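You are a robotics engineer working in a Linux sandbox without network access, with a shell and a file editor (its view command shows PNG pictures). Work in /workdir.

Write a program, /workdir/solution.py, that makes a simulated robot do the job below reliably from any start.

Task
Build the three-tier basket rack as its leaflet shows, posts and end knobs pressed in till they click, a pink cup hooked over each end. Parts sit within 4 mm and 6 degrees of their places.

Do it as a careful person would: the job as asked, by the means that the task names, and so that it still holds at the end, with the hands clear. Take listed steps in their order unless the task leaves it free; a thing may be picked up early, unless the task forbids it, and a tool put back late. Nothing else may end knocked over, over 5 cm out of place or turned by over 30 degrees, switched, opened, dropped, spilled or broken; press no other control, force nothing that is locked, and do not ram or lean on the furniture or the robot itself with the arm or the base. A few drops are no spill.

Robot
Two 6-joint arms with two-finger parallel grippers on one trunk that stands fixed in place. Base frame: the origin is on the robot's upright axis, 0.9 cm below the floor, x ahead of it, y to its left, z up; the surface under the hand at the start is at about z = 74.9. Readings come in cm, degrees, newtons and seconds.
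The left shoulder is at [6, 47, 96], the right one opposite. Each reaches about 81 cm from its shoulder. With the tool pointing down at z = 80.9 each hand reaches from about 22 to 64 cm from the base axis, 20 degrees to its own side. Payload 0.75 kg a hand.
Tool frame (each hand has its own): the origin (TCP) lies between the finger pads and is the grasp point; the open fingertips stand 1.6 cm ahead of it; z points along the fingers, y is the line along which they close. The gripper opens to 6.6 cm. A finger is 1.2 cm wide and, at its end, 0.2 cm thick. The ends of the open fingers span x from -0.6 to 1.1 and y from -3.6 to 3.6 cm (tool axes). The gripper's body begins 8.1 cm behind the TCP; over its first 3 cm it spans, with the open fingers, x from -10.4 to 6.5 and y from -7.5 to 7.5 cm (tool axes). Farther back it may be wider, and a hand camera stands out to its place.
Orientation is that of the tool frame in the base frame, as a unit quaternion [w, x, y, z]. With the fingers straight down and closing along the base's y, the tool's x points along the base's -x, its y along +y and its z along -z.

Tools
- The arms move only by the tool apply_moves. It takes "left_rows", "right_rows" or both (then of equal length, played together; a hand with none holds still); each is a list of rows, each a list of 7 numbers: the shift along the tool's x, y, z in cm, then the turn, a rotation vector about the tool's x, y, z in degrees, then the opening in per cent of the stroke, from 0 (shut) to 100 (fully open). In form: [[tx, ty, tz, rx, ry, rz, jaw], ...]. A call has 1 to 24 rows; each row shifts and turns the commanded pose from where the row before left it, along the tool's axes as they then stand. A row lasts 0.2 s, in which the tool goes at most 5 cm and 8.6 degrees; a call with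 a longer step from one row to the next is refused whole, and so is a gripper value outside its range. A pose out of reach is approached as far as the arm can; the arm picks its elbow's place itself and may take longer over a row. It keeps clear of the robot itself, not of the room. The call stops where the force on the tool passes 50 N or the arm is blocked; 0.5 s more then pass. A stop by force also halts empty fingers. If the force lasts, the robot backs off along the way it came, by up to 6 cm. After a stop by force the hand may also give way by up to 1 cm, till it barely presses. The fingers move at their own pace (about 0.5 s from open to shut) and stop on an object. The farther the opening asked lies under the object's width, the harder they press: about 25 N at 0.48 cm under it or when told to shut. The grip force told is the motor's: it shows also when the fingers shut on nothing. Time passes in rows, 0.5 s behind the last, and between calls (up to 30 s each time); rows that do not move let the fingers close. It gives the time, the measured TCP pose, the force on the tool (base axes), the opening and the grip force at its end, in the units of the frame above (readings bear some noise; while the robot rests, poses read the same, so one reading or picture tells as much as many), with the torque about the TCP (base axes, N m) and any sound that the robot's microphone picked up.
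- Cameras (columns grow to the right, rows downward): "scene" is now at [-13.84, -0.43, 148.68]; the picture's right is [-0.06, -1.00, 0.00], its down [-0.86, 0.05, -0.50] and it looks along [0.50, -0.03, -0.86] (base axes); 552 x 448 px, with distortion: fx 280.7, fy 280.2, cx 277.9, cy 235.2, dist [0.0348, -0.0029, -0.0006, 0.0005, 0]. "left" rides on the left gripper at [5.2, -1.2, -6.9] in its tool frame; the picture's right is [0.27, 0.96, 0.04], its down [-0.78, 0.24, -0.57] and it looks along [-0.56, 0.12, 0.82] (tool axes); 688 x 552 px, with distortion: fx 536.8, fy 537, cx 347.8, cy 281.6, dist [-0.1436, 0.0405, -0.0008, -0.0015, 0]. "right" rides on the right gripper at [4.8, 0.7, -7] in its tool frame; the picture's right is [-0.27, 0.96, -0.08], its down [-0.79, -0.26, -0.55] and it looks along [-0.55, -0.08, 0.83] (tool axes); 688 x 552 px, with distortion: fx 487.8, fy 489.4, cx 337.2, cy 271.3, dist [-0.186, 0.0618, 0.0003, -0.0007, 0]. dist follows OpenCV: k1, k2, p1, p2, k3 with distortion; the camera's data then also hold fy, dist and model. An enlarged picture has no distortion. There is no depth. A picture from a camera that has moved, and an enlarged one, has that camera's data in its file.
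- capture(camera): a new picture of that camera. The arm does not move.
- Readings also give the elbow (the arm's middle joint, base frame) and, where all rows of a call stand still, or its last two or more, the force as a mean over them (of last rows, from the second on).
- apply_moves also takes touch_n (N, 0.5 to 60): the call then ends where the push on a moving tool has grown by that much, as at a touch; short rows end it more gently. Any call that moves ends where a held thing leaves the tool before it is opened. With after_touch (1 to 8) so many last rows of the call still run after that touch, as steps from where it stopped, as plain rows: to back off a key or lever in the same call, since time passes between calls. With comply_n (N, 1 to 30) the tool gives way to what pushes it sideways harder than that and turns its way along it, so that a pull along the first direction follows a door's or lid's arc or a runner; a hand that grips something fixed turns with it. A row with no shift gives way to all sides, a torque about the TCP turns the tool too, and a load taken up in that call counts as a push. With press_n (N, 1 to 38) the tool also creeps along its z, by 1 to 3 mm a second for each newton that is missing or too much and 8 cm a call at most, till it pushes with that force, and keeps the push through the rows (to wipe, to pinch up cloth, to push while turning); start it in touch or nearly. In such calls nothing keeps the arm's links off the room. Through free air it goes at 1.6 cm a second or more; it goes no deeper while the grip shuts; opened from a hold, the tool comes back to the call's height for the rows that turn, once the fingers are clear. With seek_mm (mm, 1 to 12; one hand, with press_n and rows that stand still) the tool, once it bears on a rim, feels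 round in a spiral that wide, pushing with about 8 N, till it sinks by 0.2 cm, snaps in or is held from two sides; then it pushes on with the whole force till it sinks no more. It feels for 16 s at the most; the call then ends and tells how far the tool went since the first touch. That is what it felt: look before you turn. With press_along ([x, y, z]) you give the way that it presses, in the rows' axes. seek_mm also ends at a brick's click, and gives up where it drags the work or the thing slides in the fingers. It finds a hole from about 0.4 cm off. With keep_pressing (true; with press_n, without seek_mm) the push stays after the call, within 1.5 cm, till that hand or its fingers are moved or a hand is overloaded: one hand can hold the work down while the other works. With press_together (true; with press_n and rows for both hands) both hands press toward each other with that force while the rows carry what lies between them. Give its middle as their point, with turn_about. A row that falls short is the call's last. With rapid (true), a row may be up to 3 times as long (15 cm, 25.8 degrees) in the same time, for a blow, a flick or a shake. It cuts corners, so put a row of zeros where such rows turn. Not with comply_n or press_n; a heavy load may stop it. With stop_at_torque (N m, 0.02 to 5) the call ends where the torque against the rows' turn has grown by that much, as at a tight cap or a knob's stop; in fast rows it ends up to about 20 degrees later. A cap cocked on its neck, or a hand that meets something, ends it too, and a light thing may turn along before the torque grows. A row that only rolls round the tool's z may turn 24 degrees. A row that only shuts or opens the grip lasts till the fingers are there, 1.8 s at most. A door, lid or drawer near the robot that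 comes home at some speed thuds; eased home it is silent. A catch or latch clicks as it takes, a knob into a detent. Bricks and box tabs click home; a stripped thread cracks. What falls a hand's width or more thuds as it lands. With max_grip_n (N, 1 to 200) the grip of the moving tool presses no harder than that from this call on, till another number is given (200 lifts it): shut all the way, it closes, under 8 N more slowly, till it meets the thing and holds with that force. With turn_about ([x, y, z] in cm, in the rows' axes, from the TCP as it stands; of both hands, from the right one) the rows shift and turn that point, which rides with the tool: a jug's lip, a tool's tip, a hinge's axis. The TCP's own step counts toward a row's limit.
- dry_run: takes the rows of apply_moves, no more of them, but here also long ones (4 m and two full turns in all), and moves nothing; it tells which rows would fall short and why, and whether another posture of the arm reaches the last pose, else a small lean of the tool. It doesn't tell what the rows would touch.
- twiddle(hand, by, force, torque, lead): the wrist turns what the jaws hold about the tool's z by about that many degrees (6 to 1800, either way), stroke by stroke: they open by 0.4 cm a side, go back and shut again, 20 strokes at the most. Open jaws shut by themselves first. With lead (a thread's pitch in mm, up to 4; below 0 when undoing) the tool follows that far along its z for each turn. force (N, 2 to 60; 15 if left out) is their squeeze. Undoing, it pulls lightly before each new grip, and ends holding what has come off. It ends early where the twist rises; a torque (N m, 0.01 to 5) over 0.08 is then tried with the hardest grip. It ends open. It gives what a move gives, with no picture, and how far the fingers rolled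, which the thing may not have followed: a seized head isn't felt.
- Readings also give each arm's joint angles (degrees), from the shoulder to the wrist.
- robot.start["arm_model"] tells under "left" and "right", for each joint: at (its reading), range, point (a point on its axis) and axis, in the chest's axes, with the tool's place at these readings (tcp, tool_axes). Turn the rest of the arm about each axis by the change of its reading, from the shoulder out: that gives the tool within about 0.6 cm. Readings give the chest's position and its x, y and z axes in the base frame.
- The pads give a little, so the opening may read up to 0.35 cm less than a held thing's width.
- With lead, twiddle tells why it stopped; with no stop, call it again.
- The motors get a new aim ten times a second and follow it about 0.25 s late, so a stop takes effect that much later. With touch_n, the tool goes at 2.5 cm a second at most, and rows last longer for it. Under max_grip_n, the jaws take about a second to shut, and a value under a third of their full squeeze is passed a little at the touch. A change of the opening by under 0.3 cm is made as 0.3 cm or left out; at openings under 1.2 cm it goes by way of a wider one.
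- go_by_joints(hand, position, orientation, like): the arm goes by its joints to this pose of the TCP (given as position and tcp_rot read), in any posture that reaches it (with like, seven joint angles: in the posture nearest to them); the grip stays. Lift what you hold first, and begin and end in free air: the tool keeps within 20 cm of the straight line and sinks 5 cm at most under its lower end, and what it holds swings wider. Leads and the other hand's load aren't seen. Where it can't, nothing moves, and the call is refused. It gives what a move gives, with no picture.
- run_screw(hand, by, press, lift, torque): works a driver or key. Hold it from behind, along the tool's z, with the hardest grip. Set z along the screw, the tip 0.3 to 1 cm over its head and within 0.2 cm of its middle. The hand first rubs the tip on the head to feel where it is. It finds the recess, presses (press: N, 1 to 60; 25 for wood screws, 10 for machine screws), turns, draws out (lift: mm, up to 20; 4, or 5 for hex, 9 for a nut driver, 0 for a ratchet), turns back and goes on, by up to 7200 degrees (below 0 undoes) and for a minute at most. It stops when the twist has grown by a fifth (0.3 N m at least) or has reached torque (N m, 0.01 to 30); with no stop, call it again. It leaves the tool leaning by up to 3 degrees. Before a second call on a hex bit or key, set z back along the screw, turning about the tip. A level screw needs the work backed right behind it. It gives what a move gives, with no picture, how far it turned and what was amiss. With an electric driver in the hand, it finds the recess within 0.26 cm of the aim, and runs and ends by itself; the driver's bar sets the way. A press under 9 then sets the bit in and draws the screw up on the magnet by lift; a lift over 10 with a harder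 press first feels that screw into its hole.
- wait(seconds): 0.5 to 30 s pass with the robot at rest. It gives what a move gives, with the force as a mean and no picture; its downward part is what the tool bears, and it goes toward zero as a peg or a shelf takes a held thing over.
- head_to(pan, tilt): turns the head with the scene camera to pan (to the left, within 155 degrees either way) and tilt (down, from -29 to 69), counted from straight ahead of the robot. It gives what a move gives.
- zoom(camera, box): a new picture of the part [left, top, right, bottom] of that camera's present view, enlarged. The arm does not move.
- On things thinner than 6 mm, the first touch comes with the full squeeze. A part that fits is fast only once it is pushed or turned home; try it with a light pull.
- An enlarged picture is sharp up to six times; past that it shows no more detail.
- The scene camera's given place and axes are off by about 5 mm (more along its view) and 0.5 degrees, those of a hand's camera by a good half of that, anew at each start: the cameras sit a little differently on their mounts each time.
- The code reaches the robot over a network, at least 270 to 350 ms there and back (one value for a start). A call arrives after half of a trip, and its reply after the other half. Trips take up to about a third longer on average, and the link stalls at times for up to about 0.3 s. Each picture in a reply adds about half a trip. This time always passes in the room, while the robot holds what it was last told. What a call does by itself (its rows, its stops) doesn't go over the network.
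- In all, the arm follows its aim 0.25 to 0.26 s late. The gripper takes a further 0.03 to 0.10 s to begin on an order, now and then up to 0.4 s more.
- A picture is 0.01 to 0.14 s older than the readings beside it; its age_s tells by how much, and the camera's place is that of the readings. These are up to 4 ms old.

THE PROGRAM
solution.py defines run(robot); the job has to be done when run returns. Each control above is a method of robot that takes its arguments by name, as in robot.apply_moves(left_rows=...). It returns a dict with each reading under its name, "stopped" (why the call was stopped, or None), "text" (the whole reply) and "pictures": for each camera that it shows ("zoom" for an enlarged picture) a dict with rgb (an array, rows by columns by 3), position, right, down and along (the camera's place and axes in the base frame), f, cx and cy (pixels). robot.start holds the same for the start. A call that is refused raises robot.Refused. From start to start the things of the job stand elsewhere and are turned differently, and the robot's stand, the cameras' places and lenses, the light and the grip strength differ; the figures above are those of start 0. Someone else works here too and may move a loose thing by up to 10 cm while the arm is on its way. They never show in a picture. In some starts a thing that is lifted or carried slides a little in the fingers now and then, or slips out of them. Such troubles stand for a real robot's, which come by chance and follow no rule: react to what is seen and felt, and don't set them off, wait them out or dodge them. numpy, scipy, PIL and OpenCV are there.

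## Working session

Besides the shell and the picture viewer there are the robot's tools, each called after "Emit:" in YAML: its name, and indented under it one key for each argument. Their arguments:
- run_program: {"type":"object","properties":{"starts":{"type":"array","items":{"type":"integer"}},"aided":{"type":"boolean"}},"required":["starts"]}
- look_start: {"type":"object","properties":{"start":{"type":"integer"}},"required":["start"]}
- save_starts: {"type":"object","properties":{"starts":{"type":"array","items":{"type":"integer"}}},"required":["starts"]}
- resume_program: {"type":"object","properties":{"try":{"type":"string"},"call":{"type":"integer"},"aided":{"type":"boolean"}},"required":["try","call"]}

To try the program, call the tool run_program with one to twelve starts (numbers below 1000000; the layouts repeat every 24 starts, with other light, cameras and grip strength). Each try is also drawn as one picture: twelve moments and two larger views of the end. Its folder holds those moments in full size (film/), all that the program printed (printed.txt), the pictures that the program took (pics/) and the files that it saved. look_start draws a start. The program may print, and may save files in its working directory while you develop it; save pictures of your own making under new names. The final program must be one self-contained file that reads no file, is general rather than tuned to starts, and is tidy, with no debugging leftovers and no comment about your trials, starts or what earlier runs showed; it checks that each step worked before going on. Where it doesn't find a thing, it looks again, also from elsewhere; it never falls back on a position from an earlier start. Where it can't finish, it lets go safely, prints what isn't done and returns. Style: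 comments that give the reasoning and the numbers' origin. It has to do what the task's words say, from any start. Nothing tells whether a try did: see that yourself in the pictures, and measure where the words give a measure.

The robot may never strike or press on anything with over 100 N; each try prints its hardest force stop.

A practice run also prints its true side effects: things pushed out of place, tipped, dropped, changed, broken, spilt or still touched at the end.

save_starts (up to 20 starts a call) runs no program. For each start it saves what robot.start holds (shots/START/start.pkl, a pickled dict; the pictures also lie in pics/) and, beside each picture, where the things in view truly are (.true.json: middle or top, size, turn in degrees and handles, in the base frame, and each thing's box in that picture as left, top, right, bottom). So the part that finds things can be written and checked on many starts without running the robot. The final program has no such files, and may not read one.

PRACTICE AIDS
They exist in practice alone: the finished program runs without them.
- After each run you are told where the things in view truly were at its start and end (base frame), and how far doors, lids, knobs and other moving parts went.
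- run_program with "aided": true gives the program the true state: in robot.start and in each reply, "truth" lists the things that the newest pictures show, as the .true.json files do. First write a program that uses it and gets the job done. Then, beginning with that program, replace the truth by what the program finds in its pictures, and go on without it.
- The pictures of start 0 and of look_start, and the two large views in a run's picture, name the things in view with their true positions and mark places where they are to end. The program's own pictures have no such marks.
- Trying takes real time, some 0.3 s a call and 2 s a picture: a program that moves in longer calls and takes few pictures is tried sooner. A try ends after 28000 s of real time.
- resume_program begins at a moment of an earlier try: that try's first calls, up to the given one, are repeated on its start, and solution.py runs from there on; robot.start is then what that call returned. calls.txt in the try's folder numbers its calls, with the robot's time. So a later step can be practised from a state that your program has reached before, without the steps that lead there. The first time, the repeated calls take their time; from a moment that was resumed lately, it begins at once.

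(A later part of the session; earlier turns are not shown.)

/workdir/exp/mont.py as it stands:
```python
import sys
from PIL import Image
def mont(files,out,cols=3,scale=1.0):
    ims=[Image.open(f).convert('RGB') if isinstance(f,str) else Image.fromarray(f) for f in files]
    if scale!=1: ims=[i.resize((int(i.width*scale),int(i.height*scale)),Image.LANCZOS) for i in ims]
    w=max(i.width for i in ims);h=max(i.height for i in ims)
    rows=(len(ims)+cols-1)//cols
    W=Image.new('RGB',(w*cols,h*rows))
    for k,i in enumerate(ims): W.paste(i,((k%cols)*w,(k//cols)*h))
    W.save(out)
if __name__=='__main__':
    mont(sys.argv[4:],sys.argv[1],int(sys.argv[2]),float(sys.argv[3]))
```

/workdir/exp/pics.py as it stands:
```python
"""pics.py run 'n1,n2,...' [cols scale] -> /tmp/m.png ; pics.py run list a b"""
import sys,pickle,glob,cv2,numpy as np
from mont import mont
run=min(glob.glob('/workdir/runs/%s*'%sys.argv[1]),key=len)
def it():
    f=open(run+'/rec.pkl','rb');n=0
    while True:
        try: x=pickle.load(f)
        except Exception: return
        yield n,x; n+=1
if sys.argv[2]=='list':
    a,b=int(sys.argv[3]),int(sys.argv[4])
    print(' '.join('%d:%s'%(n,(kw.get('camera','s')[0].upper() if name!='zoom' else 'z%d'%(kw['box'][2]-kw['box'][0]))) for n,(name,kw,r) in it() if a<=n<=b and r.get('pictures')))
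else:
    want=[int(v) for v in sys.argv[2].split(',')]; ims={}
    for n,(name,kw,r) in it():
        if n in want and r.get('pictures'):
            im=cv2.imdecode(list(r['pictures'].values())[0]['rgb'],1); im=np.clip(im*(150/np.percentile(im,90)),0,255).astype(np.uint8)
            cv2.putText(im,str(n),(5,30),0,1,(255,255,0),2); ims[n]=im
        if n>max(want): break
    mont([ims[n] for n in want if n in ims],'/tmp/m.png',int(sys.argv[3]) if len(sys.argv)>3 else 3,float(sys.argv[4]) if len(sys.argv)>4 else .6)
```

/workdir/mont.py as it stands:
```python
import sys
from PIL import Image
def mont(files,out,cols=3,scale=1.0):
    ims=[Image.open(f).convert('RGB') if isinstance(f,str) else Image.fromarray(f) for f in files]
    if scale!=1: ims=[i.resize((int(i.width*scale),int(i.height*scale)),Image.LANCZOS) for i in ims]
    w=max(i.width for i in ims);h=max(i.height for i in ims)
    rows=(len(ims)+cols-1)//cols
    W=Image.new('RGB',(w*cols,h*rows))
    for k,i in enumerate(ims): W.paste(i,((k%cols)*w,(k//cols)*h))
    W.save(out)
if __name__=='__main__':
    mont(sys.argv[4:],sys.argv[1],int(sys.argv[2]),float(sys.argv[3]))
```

```bash
cd /workdir; cat src/60_handling.py
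```

```text
# ----------------------------------------------------------------------------
# Handling: taking a part, setting it into a seat, and pressing it home.
# ----------------------------------------------------------------------------

Plan = collections.namedtuple("Plan", "cost arm pick opening seat")
NO_PLAN = Plan(6.0, None, None, None, None)
FREE_FORCE = 7.0  # what the joints' friction reads as, at most, while a hand goes down through free air


class Seat(Frame):
    """Where a part is to go, within the basket that carries it or in the world.

    entry is the height over the seat at which the part first meets it, and
    aside how far the part keeps off sideways (in the seat's axes) till then.
    """

    def __init__(self, T, parent=None, entry=0.0, aside=(0, 0, 0), cost=0.0):
        super().__init__(T, parent=parent)
        self.entry, self.aside, self.cost = entry, aside, cost


def likes(shape, T):
    """All poses in which the shape looks as it does in T."""
    return [T @ spun(degrees) for degrees in shape.turns]


def nearest_like(shape, T, near):
    if isinstance(shape, Pegged):
        return pose(T[:3, 3], swing(near[:3, 2], T[:3, 2]) @ near[:3, :3])
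    return min(likes(shape, T), key=lambda like: norm(gap(near, like)[3:]))


def depth_in(part, T):
    """How far the tool has to go out from T for the fingertips to be 6 mm clear of the part."""
    return ((put(part.world, part.shape.points) - T[:3, 3]) @ way_out(T)).max() + 2.2


def hooked(part, seat):
    """Whether the part is a cup that hangs on the seat's wall. Lifting it would pull the basket off its posts."""
    across, along, height = abs(gap(seat.world, part.world)[:3])
    return isinstance(part.shape, Cup) and seat.entry > 0 and across < 0.45 and along < 4 and height < 0.9


class Handler:
    def __init__(self, bench):
        self.bench, self.link = bench, bench.link

    def takings(self, part, bound):
        """Ways to take a part, each with its grip, that cost less than what bound() tells at the time."""
        bench, shape = self.bench, part.shape
        for grip_cost, grip in sorted(shape.grips(), key=lambda pair: pair[0]):
            for arm in (arm for arm in bench.arms if grip_cost < bound() and not arm.held):
                picks = [T @ grip for T in likes(shape, part.world)]
                best = NO_PLAN._replace(cost=bound())
                for spare in (2.0, 1.3, 0.8):
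                    cost, pick = bench.best_pose(arm, picks, shape.girth + spare, bound=best.cost - grip_cost - 0.01,
                                                 taking=part)
                    if pick is not None:
                        best = Plan(grip_cost + cost, arm, pick, shape.girth + spare, None)
                if best.arm:
                    yield best, grip

    def plans(self, part, seats):
        """For each seat, the easiest arm and grip that take the part and bring it there."""
        best = [NO_PLAN] * len(seats)
        # A way that is much harder than the easiest is as good as none.
        for taking, grip in self.takings(part, lambda: min(max(p.cost for p in best), min(p.cost for p in best) + 2)):
            for k, seat in enumerate(seats):
                spent = taking.cost + seat.cost
                cost, place = self.place_pose(taking.arm, part, grip, seat, best[k].cost - spent)
                if place is not None:
                    best[k] = taking._replace(cost=spent + cost, seat=seat)
        return best

    def plan(self, part, seats):
        return min(self.plans(part, seats), key=lambda plan: plan.cost) if seats else NO_PLAN

    def place_pose(self, arm, part, grip, seat, bound=np.inf):
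        poses = [T @ grip for T in likes(part.shape, seat.world)] if bound > 0 else []
        return self.bench.best_pose(arm, poses, part.shape.girth + 0.9, [part], bound, seat.entry + 2)

    # --- looking

    def look(self, arm, *things):
        return [arm.picture(), self.bench.head.zoom([thing for thing in things if thing])]

    def follow_held(self, pictures, part):
        """Fits a held part in the fingers; tells whether it is seen there."""
        # The pads centre and square a part across them; along them it may slide and swing.
        M = np.kron(np.eye(2), part.T[:3, :3].T)
        M[:3, 3:] = part.T[:3, :3].T @ np.radians(np.cross(np.eye(3), part.T[:3, 3]).T)
        best, before = (0.55, None), part.T
        downward = unit(-part.parent.T[2, :3] * [1, 0, 1])
        # Views of a divider's edge alone tell nothing about that.
        edge_on = isinstance(part.shape, Divider) and all(
            abs(unit(put(inv(part.world), picture.world[:3, 3]))[1]) < 0.25 for picture in pictures)
        spread = [0.03, 0.08, 0.03, 1.5, 0.2, 1.5] if edge_on else [0.3, 0.08, 0.3, 1.5, 3, 1.5]
        if isinstance(part.shape, Cup):
            # The hand's camera sees no end of its wall, and its weight does not slide it sideways.
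            spread[0] = 0.07
        for slack, slide in ((1, 0), (4, 0), (3, 1.5))[:1 if edge_on else 3]:
            part.expect(pose(slide * downward) @ before, M @ np.diag(np.square(spread) * slack ** 2) @ M.T)
            sights = self.bench.sights(pictures, [part])
            locate(sights, 1 + slack / 2)
            print('   held', gap(part.prior, part.T), [(round(s.support, 2), s.count) for s in sights])  # DEV
            best = max(best, (support(sights) - 0.02 * slack, part.T), key=lambda fit: fit[0])
            if best[0] > 0.72:
                break
        part.expect(before if best[1] is None else best[1])
        return best[1] is not None

    def tell_way_up(self, pictures, divider):
        """A fallen divider's lower edge is told by its cut corners."""
        def match(T):
            divider.expect(T, [0.05, 0.05, 0.05, 0.3, 0.3, 0.3])
            sights = self.bench.sights(pictures, [divider])
            refine(sights, (2.5, 2.5))
            print('   way up', support(sights))  # DEV
            return support(sights)

        divider.expect(max(divider.T, divider.T @ pose(R=turn(180 * Y)), key=match))

    def follow_rack(self, pictures, top):
        """Fits the rack, which slides a little as it is worked on, by its top basket; tells whether it is seen."""
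        if top is None:
            return True
        bench, root = self.bench, top.chain()[-1]
        # Under a held basket the top one lies in the shade, and an arm may hide it; then the posts count too.
        frame = [top] + [t for t in bench.things if t.fitted and t.shape.kind in Pegged.LENGTHS]
        shaded = any(arm.held and isinstance(arm.held.shape, Basket) for arm in bench.arms)
        for things in ([top], frame)[shaded:]:
            root.expect(root.T, [0.3, 0.3, 0.02, 0.03, 0.03, 1.5])
            sights = bench.sights(pictures, things)
            locate(sights, 1.5, enough=0.8)
            print('   rack', gap(root.prior, root.T)[[0, 1, 5]], [(round(s.support, 2), s.count) for s in sights])  # DEV
            seen = support(sights) > 0.6 and sum(sight.count for sight in sights) > 80
            root.expect(root.T if seen else root.prior)
            if seen:
                break
        return seen

    # --- taking

    def grasp(self, part, plan):
        """Looks at the part again from just above, and shuts the fingers on it."""
        bench, arm, shape = self.bench, plan.arm, part.shape
        print(f'TAKE {part.shape.kind} t={self.link.state["time"]} {arm.side} cost {plan.cost:.2f} open {plan.opening:.1f} tilt {angle(plan.pick[:3, 2], -Z):.0f}', part.middle, '->', plan.seat and plan.seat.world[:3, 3], arm.joints(plan.pick).round())  # DEV
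        grip = inv(part.world) @ plan.pick
        clear = depth_in(part, plan.pick)
        bench.travel(arm, self.over(arm, plan.pick, clear + 5), plan.opening)
        arm.steer(self.over(arm, plan.pick, clear + 1))
        if not (plan.seat and hooked(part, plan.seat) and self.see_released(self.look(arm, part), part, plan.seat)):
            self.look_at_resting(arm, part)
        pick = nearest_like(shape, part.T, plan.pick @ inv(grip)) @ grip
        if bench.clearance(arm, pick, plan.opening) < -0.1:
            raise Setback(f"there is no room to take the {shape.kind} as it lies")
        up = way_out(pick)
        arm.steer(pose((clear - 0.2) * up) @ pick)
        # Each step sideways also lets the arm sink a little, so the last ones aim a shade too high.
        for height in (clear / 2, 0.7, 0.25, 0.08, 0.03):
            if arm.force[2] > FREE_FORCE + 9:
                break
            miss = swing(up, Z) @ (arm.tool.T - pick)[:3, 3]
            if norm(miss[:2]) > (0.15 if miss[2] > -0.05 else 0.3) or miss[2] > 0.15:
                arm.steer(pose(min(height, miss[2]) * up) @ pick)
        print('   at pick', (arm.tool.T - pick)[:3, 3], gap(pick, arm.tool.T)[3:], arm.force)  # DEV
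        if norm((arm.tool.T - pick)[:3, 3]) > 0.6:
            raise Setback(f"the fingers do not get round the {shape.kind}")
        if isinstance(shape, FlatDivider):
            self.touch_down(arm, pick)
        arm.play([], 0, rest=3)
        print('   shut', arm.width, round(shape.girth, 2))  # DEV
        if not self.grips_on(arm, shape):
            raise Setback(f"the fingers missed the {shape.kind}")
        part.origin = Seat(part.T, entry=1.5 * part.sunk)
        part.expect(inv(arm.tool.T) @ part.T)
        part.parent, part.sunk, arm.held = arm.tool, False, part
        for other in bench.arms:
            if other is not arm and other.held:
                self.let_go(other)

    @staticmethod
    def touch_down(arm, T):
        """A plate of 3 mm is thinner than heights are known, so the fingertips feel for what it lies on."""
        for _ in range(7):
            height = arm.tool.T[2, 3] - T[2, 3]
            arm.steer(raised(T, height - 0.25))
            print('     touch', (arm.tool.T - T)[:3, 3], arm.force)  # DEV
            if arm.tool.T[2, 3] - T[2, 3] > height - 0.12 and arm.force[2] > FREE_FORCE + 6:
                break

    def look_at_resting(self, arm, part):
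        bench = self.bench
        mates = [t for t in bench.loose() if t.sunk and part.sunk and type(t.shape) is type(part.shape)
                 and t is not part and norm(t.middle - part.middle) < 18]
        pictures = self.look(arm, part, *mates)
        amiss = []
        for thing in [part] + mates:
            loosen(thing, 0.4)
            sights = bench.sights(pictures, [thing])
            locate(sights, 1.0, tries=6 if thing is part else 2)
            seen = support(sights) > (0.6 if thing is part else 0.75)
            if thing is part: print('   seen', thing.middle - put(thing.prior, thing.shape.middle), gap(thing.prior, thing.T)[3:], [(round(s.support, 2), s.count) for s in sights])  # DEV
            thing.expect(thing.T if seen else thing.prior)
            if thing is part and not seen or mistaken(thing, sights):
                amiss.append(thing)
        for thing in amiss:
            bench.lose(thing)
        if amiss:
            raise Setback(f"the {amiss[0].shape.kind} is not where it was thought to be")

    @staticmethod
    def grips_on(arm, shape):
        """The pads give by up to 3.5 mm, by less on thin walls."""
        return max(0.25 * shape.girth, shape.girth - 0.45) < arm.width < shape.girth + 0.45

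    @staticmethod
    def over(arm, T, height):
        """T drawn out by height, or as far as the arm reaches."""
        while height > 0 and arm.stretch(arm.reading_for(pose(height * way_out(T)) @ T)) > WRIST_REACH:
            height -= 0.5
        return pose(height * way_out(T)) @ T

    def lift(self, arm):
        start, shape = arm.tool.T, arm.held.shape
        arm.steer(raised(start, 2.0), pace=0.4)
        print('   lifted', (arm.tool.T - start)[:3, 3], gap(start, arm.tool.T)[3:], arm.force)  # DEV
        arm.steer(self.over(arm, start, 7.0))
        if not self.grips_on(arm, shape):
            raise Setback(f"the {shape.kind} slipped out of the fingers")

    # --- placing

    def seat_pose(self, arm, seat, height=0.0, aside=False):
        """The tool's pose with the held part so high over its seat."""
        part = arm.held
        target = nearest_like(part.shape, seat.world @ pose(np.multiply(seat.aside, aside)), part.world)
        return raised(target, height) @ inv(part.T)

    def misfit(self, arm, seat):
        """How far sideways the held part's lowest points lie off their places, and how high it is."""
        part = arm.held
        target = nearest_like(part.shape, seat.world, part.world)
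        heights = put(target, part.shape.points)[:, 2]
        feet = part.shape.points[heights < heights.min() + 0.3]
        off = put(part.world, feet) - put(target, feet)
        return norm(off[:, :2], axis=1).max(), off[:, 2].mean(), feet.mean(0)

    def approach(self, arm, seat, height):
        """Steers the held part's foot to a height over the seat; a slight lean is left alone."""
        goal = self.seat_pose(arm, seat, height)
        foot = put(arm.held.T, self.misfit(arm, seat)[2])
        lean = np.clip(gap(goal, arm.tool.T)[3:], -0.25, 0.25)
        arm.steer(goal @ pose(foot, turn(lean)) @ pose(-foot), pace=0.5)

    def bring(self, arm, seat):
        """Carries the held part to a little over its seat."""
        part = arm.held
        place = self.place_pose(arm, part, inv(part.T), seat)[1]
        if place is None:
            raise Setback(f"the {part.shape.kind} cannot be set in as it is held")
        self.bench.travel(arm, self.over(arm, pose(seat.world[:3, :3] @ seat.aside * 4) @ place, seat.entry + 5))

    def take_aim(self, arm, seat):
        """Looks at the held part and at the rack; if that has gone, it searches for it and comes back."""
        for searched in (False, True):
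            pictures = self.look(arm, arm.held, seat.parent)
            if not self.grips_on(arm, arm.held.shape) or not self.follow_held(pictures, arm.held):
                raise Setback(f"the {arm.held.shape.kind} is not seen in the fingers")
            if self.follow_rack(pictures, seat.parent) or searched:
                return
            here = inv(seat.world) @ arm.tool.T
            arm.steer(self.over(arm, arm.tool.T, 4))
            with contextlib.suppress(Setback):
                self.bench.travel(arm, arm.home)
            self.find_rack(seat.parent)
            self.bench.travel(arm, self.over(arm, seat.world @ here, 4))
            arm.steer(seat.world @ here)

    def show_face(self, arm, seat):
        """Over its slot a divider is edge-on to both cameras, so the wrist rolls it round to see how it is held."""
        bench, hover = self.bench, self.over(arm, self.seat_pose(arm, seat), seat.entry + 5)
        T = bench.best_pose(arm, [hover @ spun(-75), hover @ spun(75)], arm.width, lift=-2)[1]
        if T is not None:
            arm.steer(hover)
            bench.travel(arm, T)
            self.follow_held(self.look(arm, arm.held), arm.held)
            bench.travel(arm, hover)

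    def find_rack(self, top):
        """Searches for the rack by its top basket."""
        bench, root = self.bench, top.chain()[-1]
        bench.park()
        if self.follow_rack([bench.head.zoom([top])], top):
            return
        foot = top.world[2, 3] - top.shape.height
        found, _ = next(bench.head.search(bench.head.overview(), top.shape, list, CELLS, lambda *_: foot), (None, 0))
        if not found:
            raise Setback("the rack is not seen")
        T = nearest_like(top.shape, found.T, top.world) @ inv(top.world) @ root.T
        root.expect(pose([*T[:2, 3], root.T[2, 3]]) @ spun(heading(T[:3, 0])))

    def insert(self, arm, seat):
        """Lowers the held part into its seat; where it lands on a rim, it lifts it and aims anew."""
        part = arm.held
        tolerance = 0.3 if not seat.entry else 0.16 if isinstance(part.shape, (Basket, Cup)) else 0.09
        self.take_aim(arm, seat)
        for attempt in range(6):
            if isinstance(part.shape, Divider):
                self.show_face(arm, seat)
            arm.steer(self.seat_pose(arm, seat, seat.entry + 1.3, aside=True))
            if seat.entry or attempt:
                self.take_aim(arm, seat)
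            for step in range(7):
                off, height, _ = self.misfit(arm, seat)
                aimed = off < tolerance and height < seat.entry + 0.65 or height < seat.entry + 0.1
                if step and aimed or arm.force[2] > FREE_FORCE + 6:
                    break
                self.approach(arm, seat, min(seat.entry + (0.4 if step else 0.75), height - 0.06))
            print('   aligned', step, np.round(self.misfit(arm, seat)[:2], 2), round(arm.lead, 2), arm.force)  # DEV
            if self.lower(arm, seat):
                return
            height = max(seat.entry, self.misfit(arm, seat)[1])
            arm.steer(self.seat_pose(arm, seat, height + 2.3), pace=0.5)
        raise Setback(f"the {part.shape.kind} does not go into its seat")

    def lower(self, arm, seat):
        """Goes down till the part bears on something with a few newtons; tells whether it is in its seat then."""
        # After a step upward the friction has yet to turn round, which is no touch.
        free_lead, free_force = min(arm.lead, 0.8), np.clip(arm.force[2], FREE_FORCE / 2, FREE_FORCE)
        height = self.misfit(arm, seat)[1]
        for _ in range(20):
            inside, aim = height < seat.entry - 0.4, arm.aim
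            step = np.clip(height - 0.15, 0.3, 1.0) if inside else 0.45 if seat.entry else 0.35
            self.approach(arm, seat, height - step)
            before, height = height, self.misfit(arm, seat)[1]
            push = arm.force[2] - free_force
            print('     down', np.round(self.misfit(arm, seat)[:2], 2), round(arm.lead - free_lead, 2), round(push, 1), self.link.clicks)  # DEV
            if before - height < step / 2 and (push > 4 or free_lead - arm.lead > 1.8) or push > 16:
                # The hand would lurch down if it let go under load.
                if push > 10:
                    arm.play(between(arm.aim, aim, 1.0))
                break
            # A seat that guides the part lets it drop the last bit by itself; pushing would only shift the rack.
            if height < (0.27 if seat.entry else -1.0):
                break
        return height < 0.7

    @staticmethod
    def centre(arm, seat):
        """Nothing guides a hooked cup along its wall, so it is slid to the middle."""
        for _ in range(4):
            off, height = gap(seat.world, arm.held.world)[1:3]
            print('   centre', round(off, 2), round(height, 2))  # DEV
            if abs(off) < 0.12:
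                break
            arm.steer(pose(max(0.25 - height, 0) * Z - off * seat.world[:3, 1]) @ arm.tool.T, pace=0.4)

    def let_go(self, arm):
        """Opens as far as there is room, and rises clear of the part."""
        bench, start, part = self.bench, arm.tool.T, arm.held
        widths = [part.shape.girth + spare for spare in (2.0, 1.4, 0.9)]
        rooms = [bench.clearance(arm, start, width, far=0.3) for width in widths]
        arm.play([], next(w for w, room in zip(widths, rooms) if room > rooms[-1] - 0.05), rest=3)
        part.expect(part.world)
        part.parent = arm.held = None
        clear = depth_in(part, start)
        arm.steer(self.over(arm, start, clear), pace=0.7)
        arm.steer(self.over(arm, start, clear + 3))

    def see_released(self, pictures, part, seat=None):
        """Fits a part in the seat that guides it, or else about where it was; tells whether it is seen there."""
        released = part.T
        if seat is None:
            loosen(part, 0.3)
        elif isinstance(part.shape, Cup):
            # It hangs by its weight, leaning by 2 degrees, so one view tells where it is along the wall.
            hanging = pose([-0.08, gap(seat.world, released)[1], -0.08], turn(-2.1 * Y))
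            part.expect(seat.world @ hanging, [0.1, 0.5, 0.02, 0.5, 1, 0.5])
        else:
            part.expect(nearest_like(part.shape, seat.world, released), [0.12, 0.12, 0.15, 1, 1, 1])
        sights = self.bench.sights(pictures, [part])
        locate(sights, 1.0)
        print('   seated', bool(seat), gap(nearest_like(part.shape, seat.world, part.world) if seat else released, part.world), [(round(s.support, 2), s.count) for s in sights])  # DEV
        seen = support(sights) > (0.72 if seat else 0.6)
        part.expect(part.T if seen else released)
        return seen

    def sits(self, pictures, part, seat, limits):
        """Whether the part lies within limits (cm, degrees) of its seat; if it seems not to, other views decide."""
        def within():
            error = gap(nearest_like(part.shape, seat.world, part.world), part.world)
            # The cameras look down and tell heights least well, and no part can lie below its seat.
            return norm([*error[:2], max(error[2] - 0.15, 0)]) <= limits[0] and norm(error[3:]) <= limits[1]

        self.follow_rack(pictures, seat.parent)
        if seat.entry and self.see_released(pictures, part, seat) and (within() or hooked(part, seat)):
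            return within()
        if self.see_released(pictures, part) and within():
            return True
        if not self.bench.study(part, pictures[-1]):
            self.bench.lose(part)
            return False
        return within()

    # --- pressing

    def press(self, part):
        """Presses a post or knob in with shut fingertips, harder step by step; tells whether it clicked.

        Fingers that hold it would slide down onto the socket, and might pull it out again.
        """
        bench, top = self.bench, put(part.world, [0, 0, part.shape.points[:, 2].max()])
        tips = pose([0.5, 0, 1.85])  # where the shut fingers touch
        poses = [pose(top, turn(Z * yaw) @ turn(Y * tilt) @ DOWN) @ inv(tips)
                 for tilt in (0, -10, 10) for yaw in range(0, 360, 15)]
        options = [(*bench.best_pose(arm, some, 0, [part]), extra + 0.2 * arm.at_home, arm)
                   for arm in bench.arms for extra, some in ((0, poses[:24]), (0.4, poses[24:]))]
        _, T, _, arm = min(options, key=lambda option: option[0] + option[2])
        if T is None:
            raise Setback(f"the {part.shape.kind} cannot be reached")
        bench.travel(arm, raised(T, 4), 0)
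        clicks = self.link.clicks
        for height in (1.2, 0.5, 0.3, 0.2):
            if norm((arm.tool.T - T)[:2, 3]) > 0.1 or (arm.tool.T - T)[2, 3] > 0.7:
                arm.steer(raised(T, height))
        aim = arm.aim
        print('   PRESS', arm.side, arm.joints(T).round(), (arm.tool.T - T)[:3, 3])  # DEV
        arm.steer(raised(T, -0.3), pace=0.4)
        # Push fits take up to 28 N. The robot stops at 50 N, and friction adds to what it reads.
        for _ in range(14):
            miss = (arm.tool.T - T)[:3, 3]
            if self.link.clicks > clicks or arm.force[2] > 39 or norm(arm.force) > 43 or norm(miss) > 0.8:
                break
            back = arm.tool.T @ nudge(0.6 * gap(arm.tool.T, T))
            arm.steer(raised(back, arm.tool.T[2, 3] - back[2, 3]), push=4.5)
            print('     press', (arm.tool.T - T)[:3, 3], round(arm.lead, 2), arm.force, self.link.clicks)  # DEV
        arm.play(between(arm.aim, aim, 1.0))
        arm.steer(raised(T, 4))
        if self.link.clicks <= clicks:
            bench.misgivings.append(T)
        return self.link.clicks > clicks
```

```bash
cd /workdir; python3 exp/pics.py 025_start32 702,705,706,716 2 1.0; cat exp/core.py | head -70
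```

```text
import glob,pickle,json,sys,time
exec(compile(''.join(open(f).read() for f in sorted(glob.glob('/workdir/src/*.py'))),'SRC','exec'))
from mont import mont
np.set_printoptions(precision=2,suppress=True,linewidth=170,legacy="1.25")
def R_of(q): return Rotation.from_quat([q[1],q[2],q[3],q[0]]).as_matrix()
def overlay(sights,crop=False,k=1):
    pic=sights[0].picture; im=np.clip(pic.rgb*1.3,0,255).astype(np.uint8); o=np.zeros(2)
    if crop:
        uv=np.vstack([s.uv for s in sights]); c=(uv.min(0)+uv.max(0))/2; w=np.ptp(uv,axis=0).max()/2+15; k=crop/(2*w); o=c-w
        im=cv2.warpAffine(im,np.c_[k*np.eye(2),-k*o],(crop,crop),flags=cv2.INTER_CUBIC)
    for s in sights:
        if not len(s.points): continue
        m=s.misses()[0]; uv=pic.pixels(put(s.thing.world,s.points))
        for p,r,w in zip((uv-o)*k,m,s.weight): cv2.circle(im,tuple(np.round(p*16).astype(int)),16,(0,255,0) if abs(r)<1.3 and w>0 else (255,0,0),-1,cv2.LINE_AA,4)
    return im
def fit_params(make,g,sights,reaches,sig=.3,fixed=()):
    """joint fit of shape params and frames. make(g,sight)->shape"""
    keys=[k for k in g if k not in fixed]; g0=dict(g); g=dict(g)
    for reach in reaches:
        frames=[]
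        for s in sights:
            s.thing.shape=make(g,s); s.snap(reach)
            frames+=[f for f in dict.fromkeys(s.thing.chain()+s.picture.chain()) if f.info is not None and f not in frames]
        n=len(keys); slots={f:slice(n+6*i,n+6*i+6) for i,f in enumerate(frames)}
        A=np.zeros((n+6*len(frames),)*2);b=np.zeros(len(A)); A[:n,:n]=np.eye(n)/sig**2; b[:n]=[(g0[k]-g[k])/sig**2 for k in keys]
        for f,sl in slots.items(): A[sl,sl]=f.info; b[sl]=f.info@gap(f.T,f.prior)
        data=[]
        for s in sights:
            if not len(s.points): continue
            miss,world,slope=s.misses(); J=np.zeros((len(miss),len(b))); W=s.thing.world; eye=put(inv(W),s.picture.world[:3,3])
            P0,T0,N0=s.thing.shape.edges(eye); i0=norm(s.points[:,None]-P0,axis=2).argmin(1)
            for i,k in enumerate(keys):
                P,T,N=make({**g,k:g[k]+.02},s).edges(eye); j=(norm(s.points[:,None]-P,axis=2)+norm(N0[i0][:,None]-N,axis=2)).argmin(1)
                d=P[j]-s.points; d-=T[j]*(d*T[j]).sum(1)[:,None]
                J[:,i]=np.clip(((d@W[:3,:3].T)*slope).sum(1)/.02,-1.5*norm(slope,axis=1),1.5*norm(slope,axis=1))
            for sign,chain in((1,s.thing.chain()),(-1,s.picture.chain())):
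                for f in chain:
                    if f in slots:
                        W=f.world; J[:,slots[f]]+=sign*np.c_[slope@W[:3,:3],np.radians(np.cross(world-W[:3,3],slope))@W[:3,:3]]
            data.append((J,miss,s.weight))
        J,miss,w0=[np.concatenate(x) for x in zip(*data)]; st=np.zeros(len(b))
        for _ in range(3):
            w=w0/(1+((miss+J@st)/(.6*reach))**2)**2; st=np.linalg.solve(A+J.T@(J*w[:,None]),b-J.T@(miss*w))
        for i,k in enumerate(keys): g[k]+=st[i]
        for f,sl in slots.items(): f.T=f.T@nudge(st[sl])
    for s in sights: s.thing.shape=make(g,s)
    print({k:round(float(v),3) for k,v in g.items()},'med',np.median(abs(miss+J@st)).round(2))
    return g
def load(run):
    out=[];f=open(run+'/rec.pkl','rb')
    while True:
        try: out.append(pickle.load(f))
        except Exception: return out
def data(r):
    p=dict(list(r['pictures'].values())[0] if 'pictures' in r else r); p['rgb']=cv2.imdecode(p['rgb'],1); return p
def full(r):
    r=dict(r)
    if r.get('pictures'): r['pictures']={k:data(p) for k,p in r['pictures'].items()}
    return r
def last(k=1): return sorted(glob.glob('/workdir/runs/*'))[-k]
import io
class _U(pickle.Unpickler):
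    def persistent_load(s,p): return globals().get(p[1]) if p[0]=='g' else None
def rundir(r): return sorted(glob.glob('/workdir/runs/%s*'%r),key=lambda p:-len(p))[-1]
def ck(run,n=None):
    """the last checkpoint at or before call n"""
    f=open(rundir(run)+'/ck.pkl','rb'); best=None
    while True:
        try: k,b=pickle.load(f)
        except EOFError: break
```

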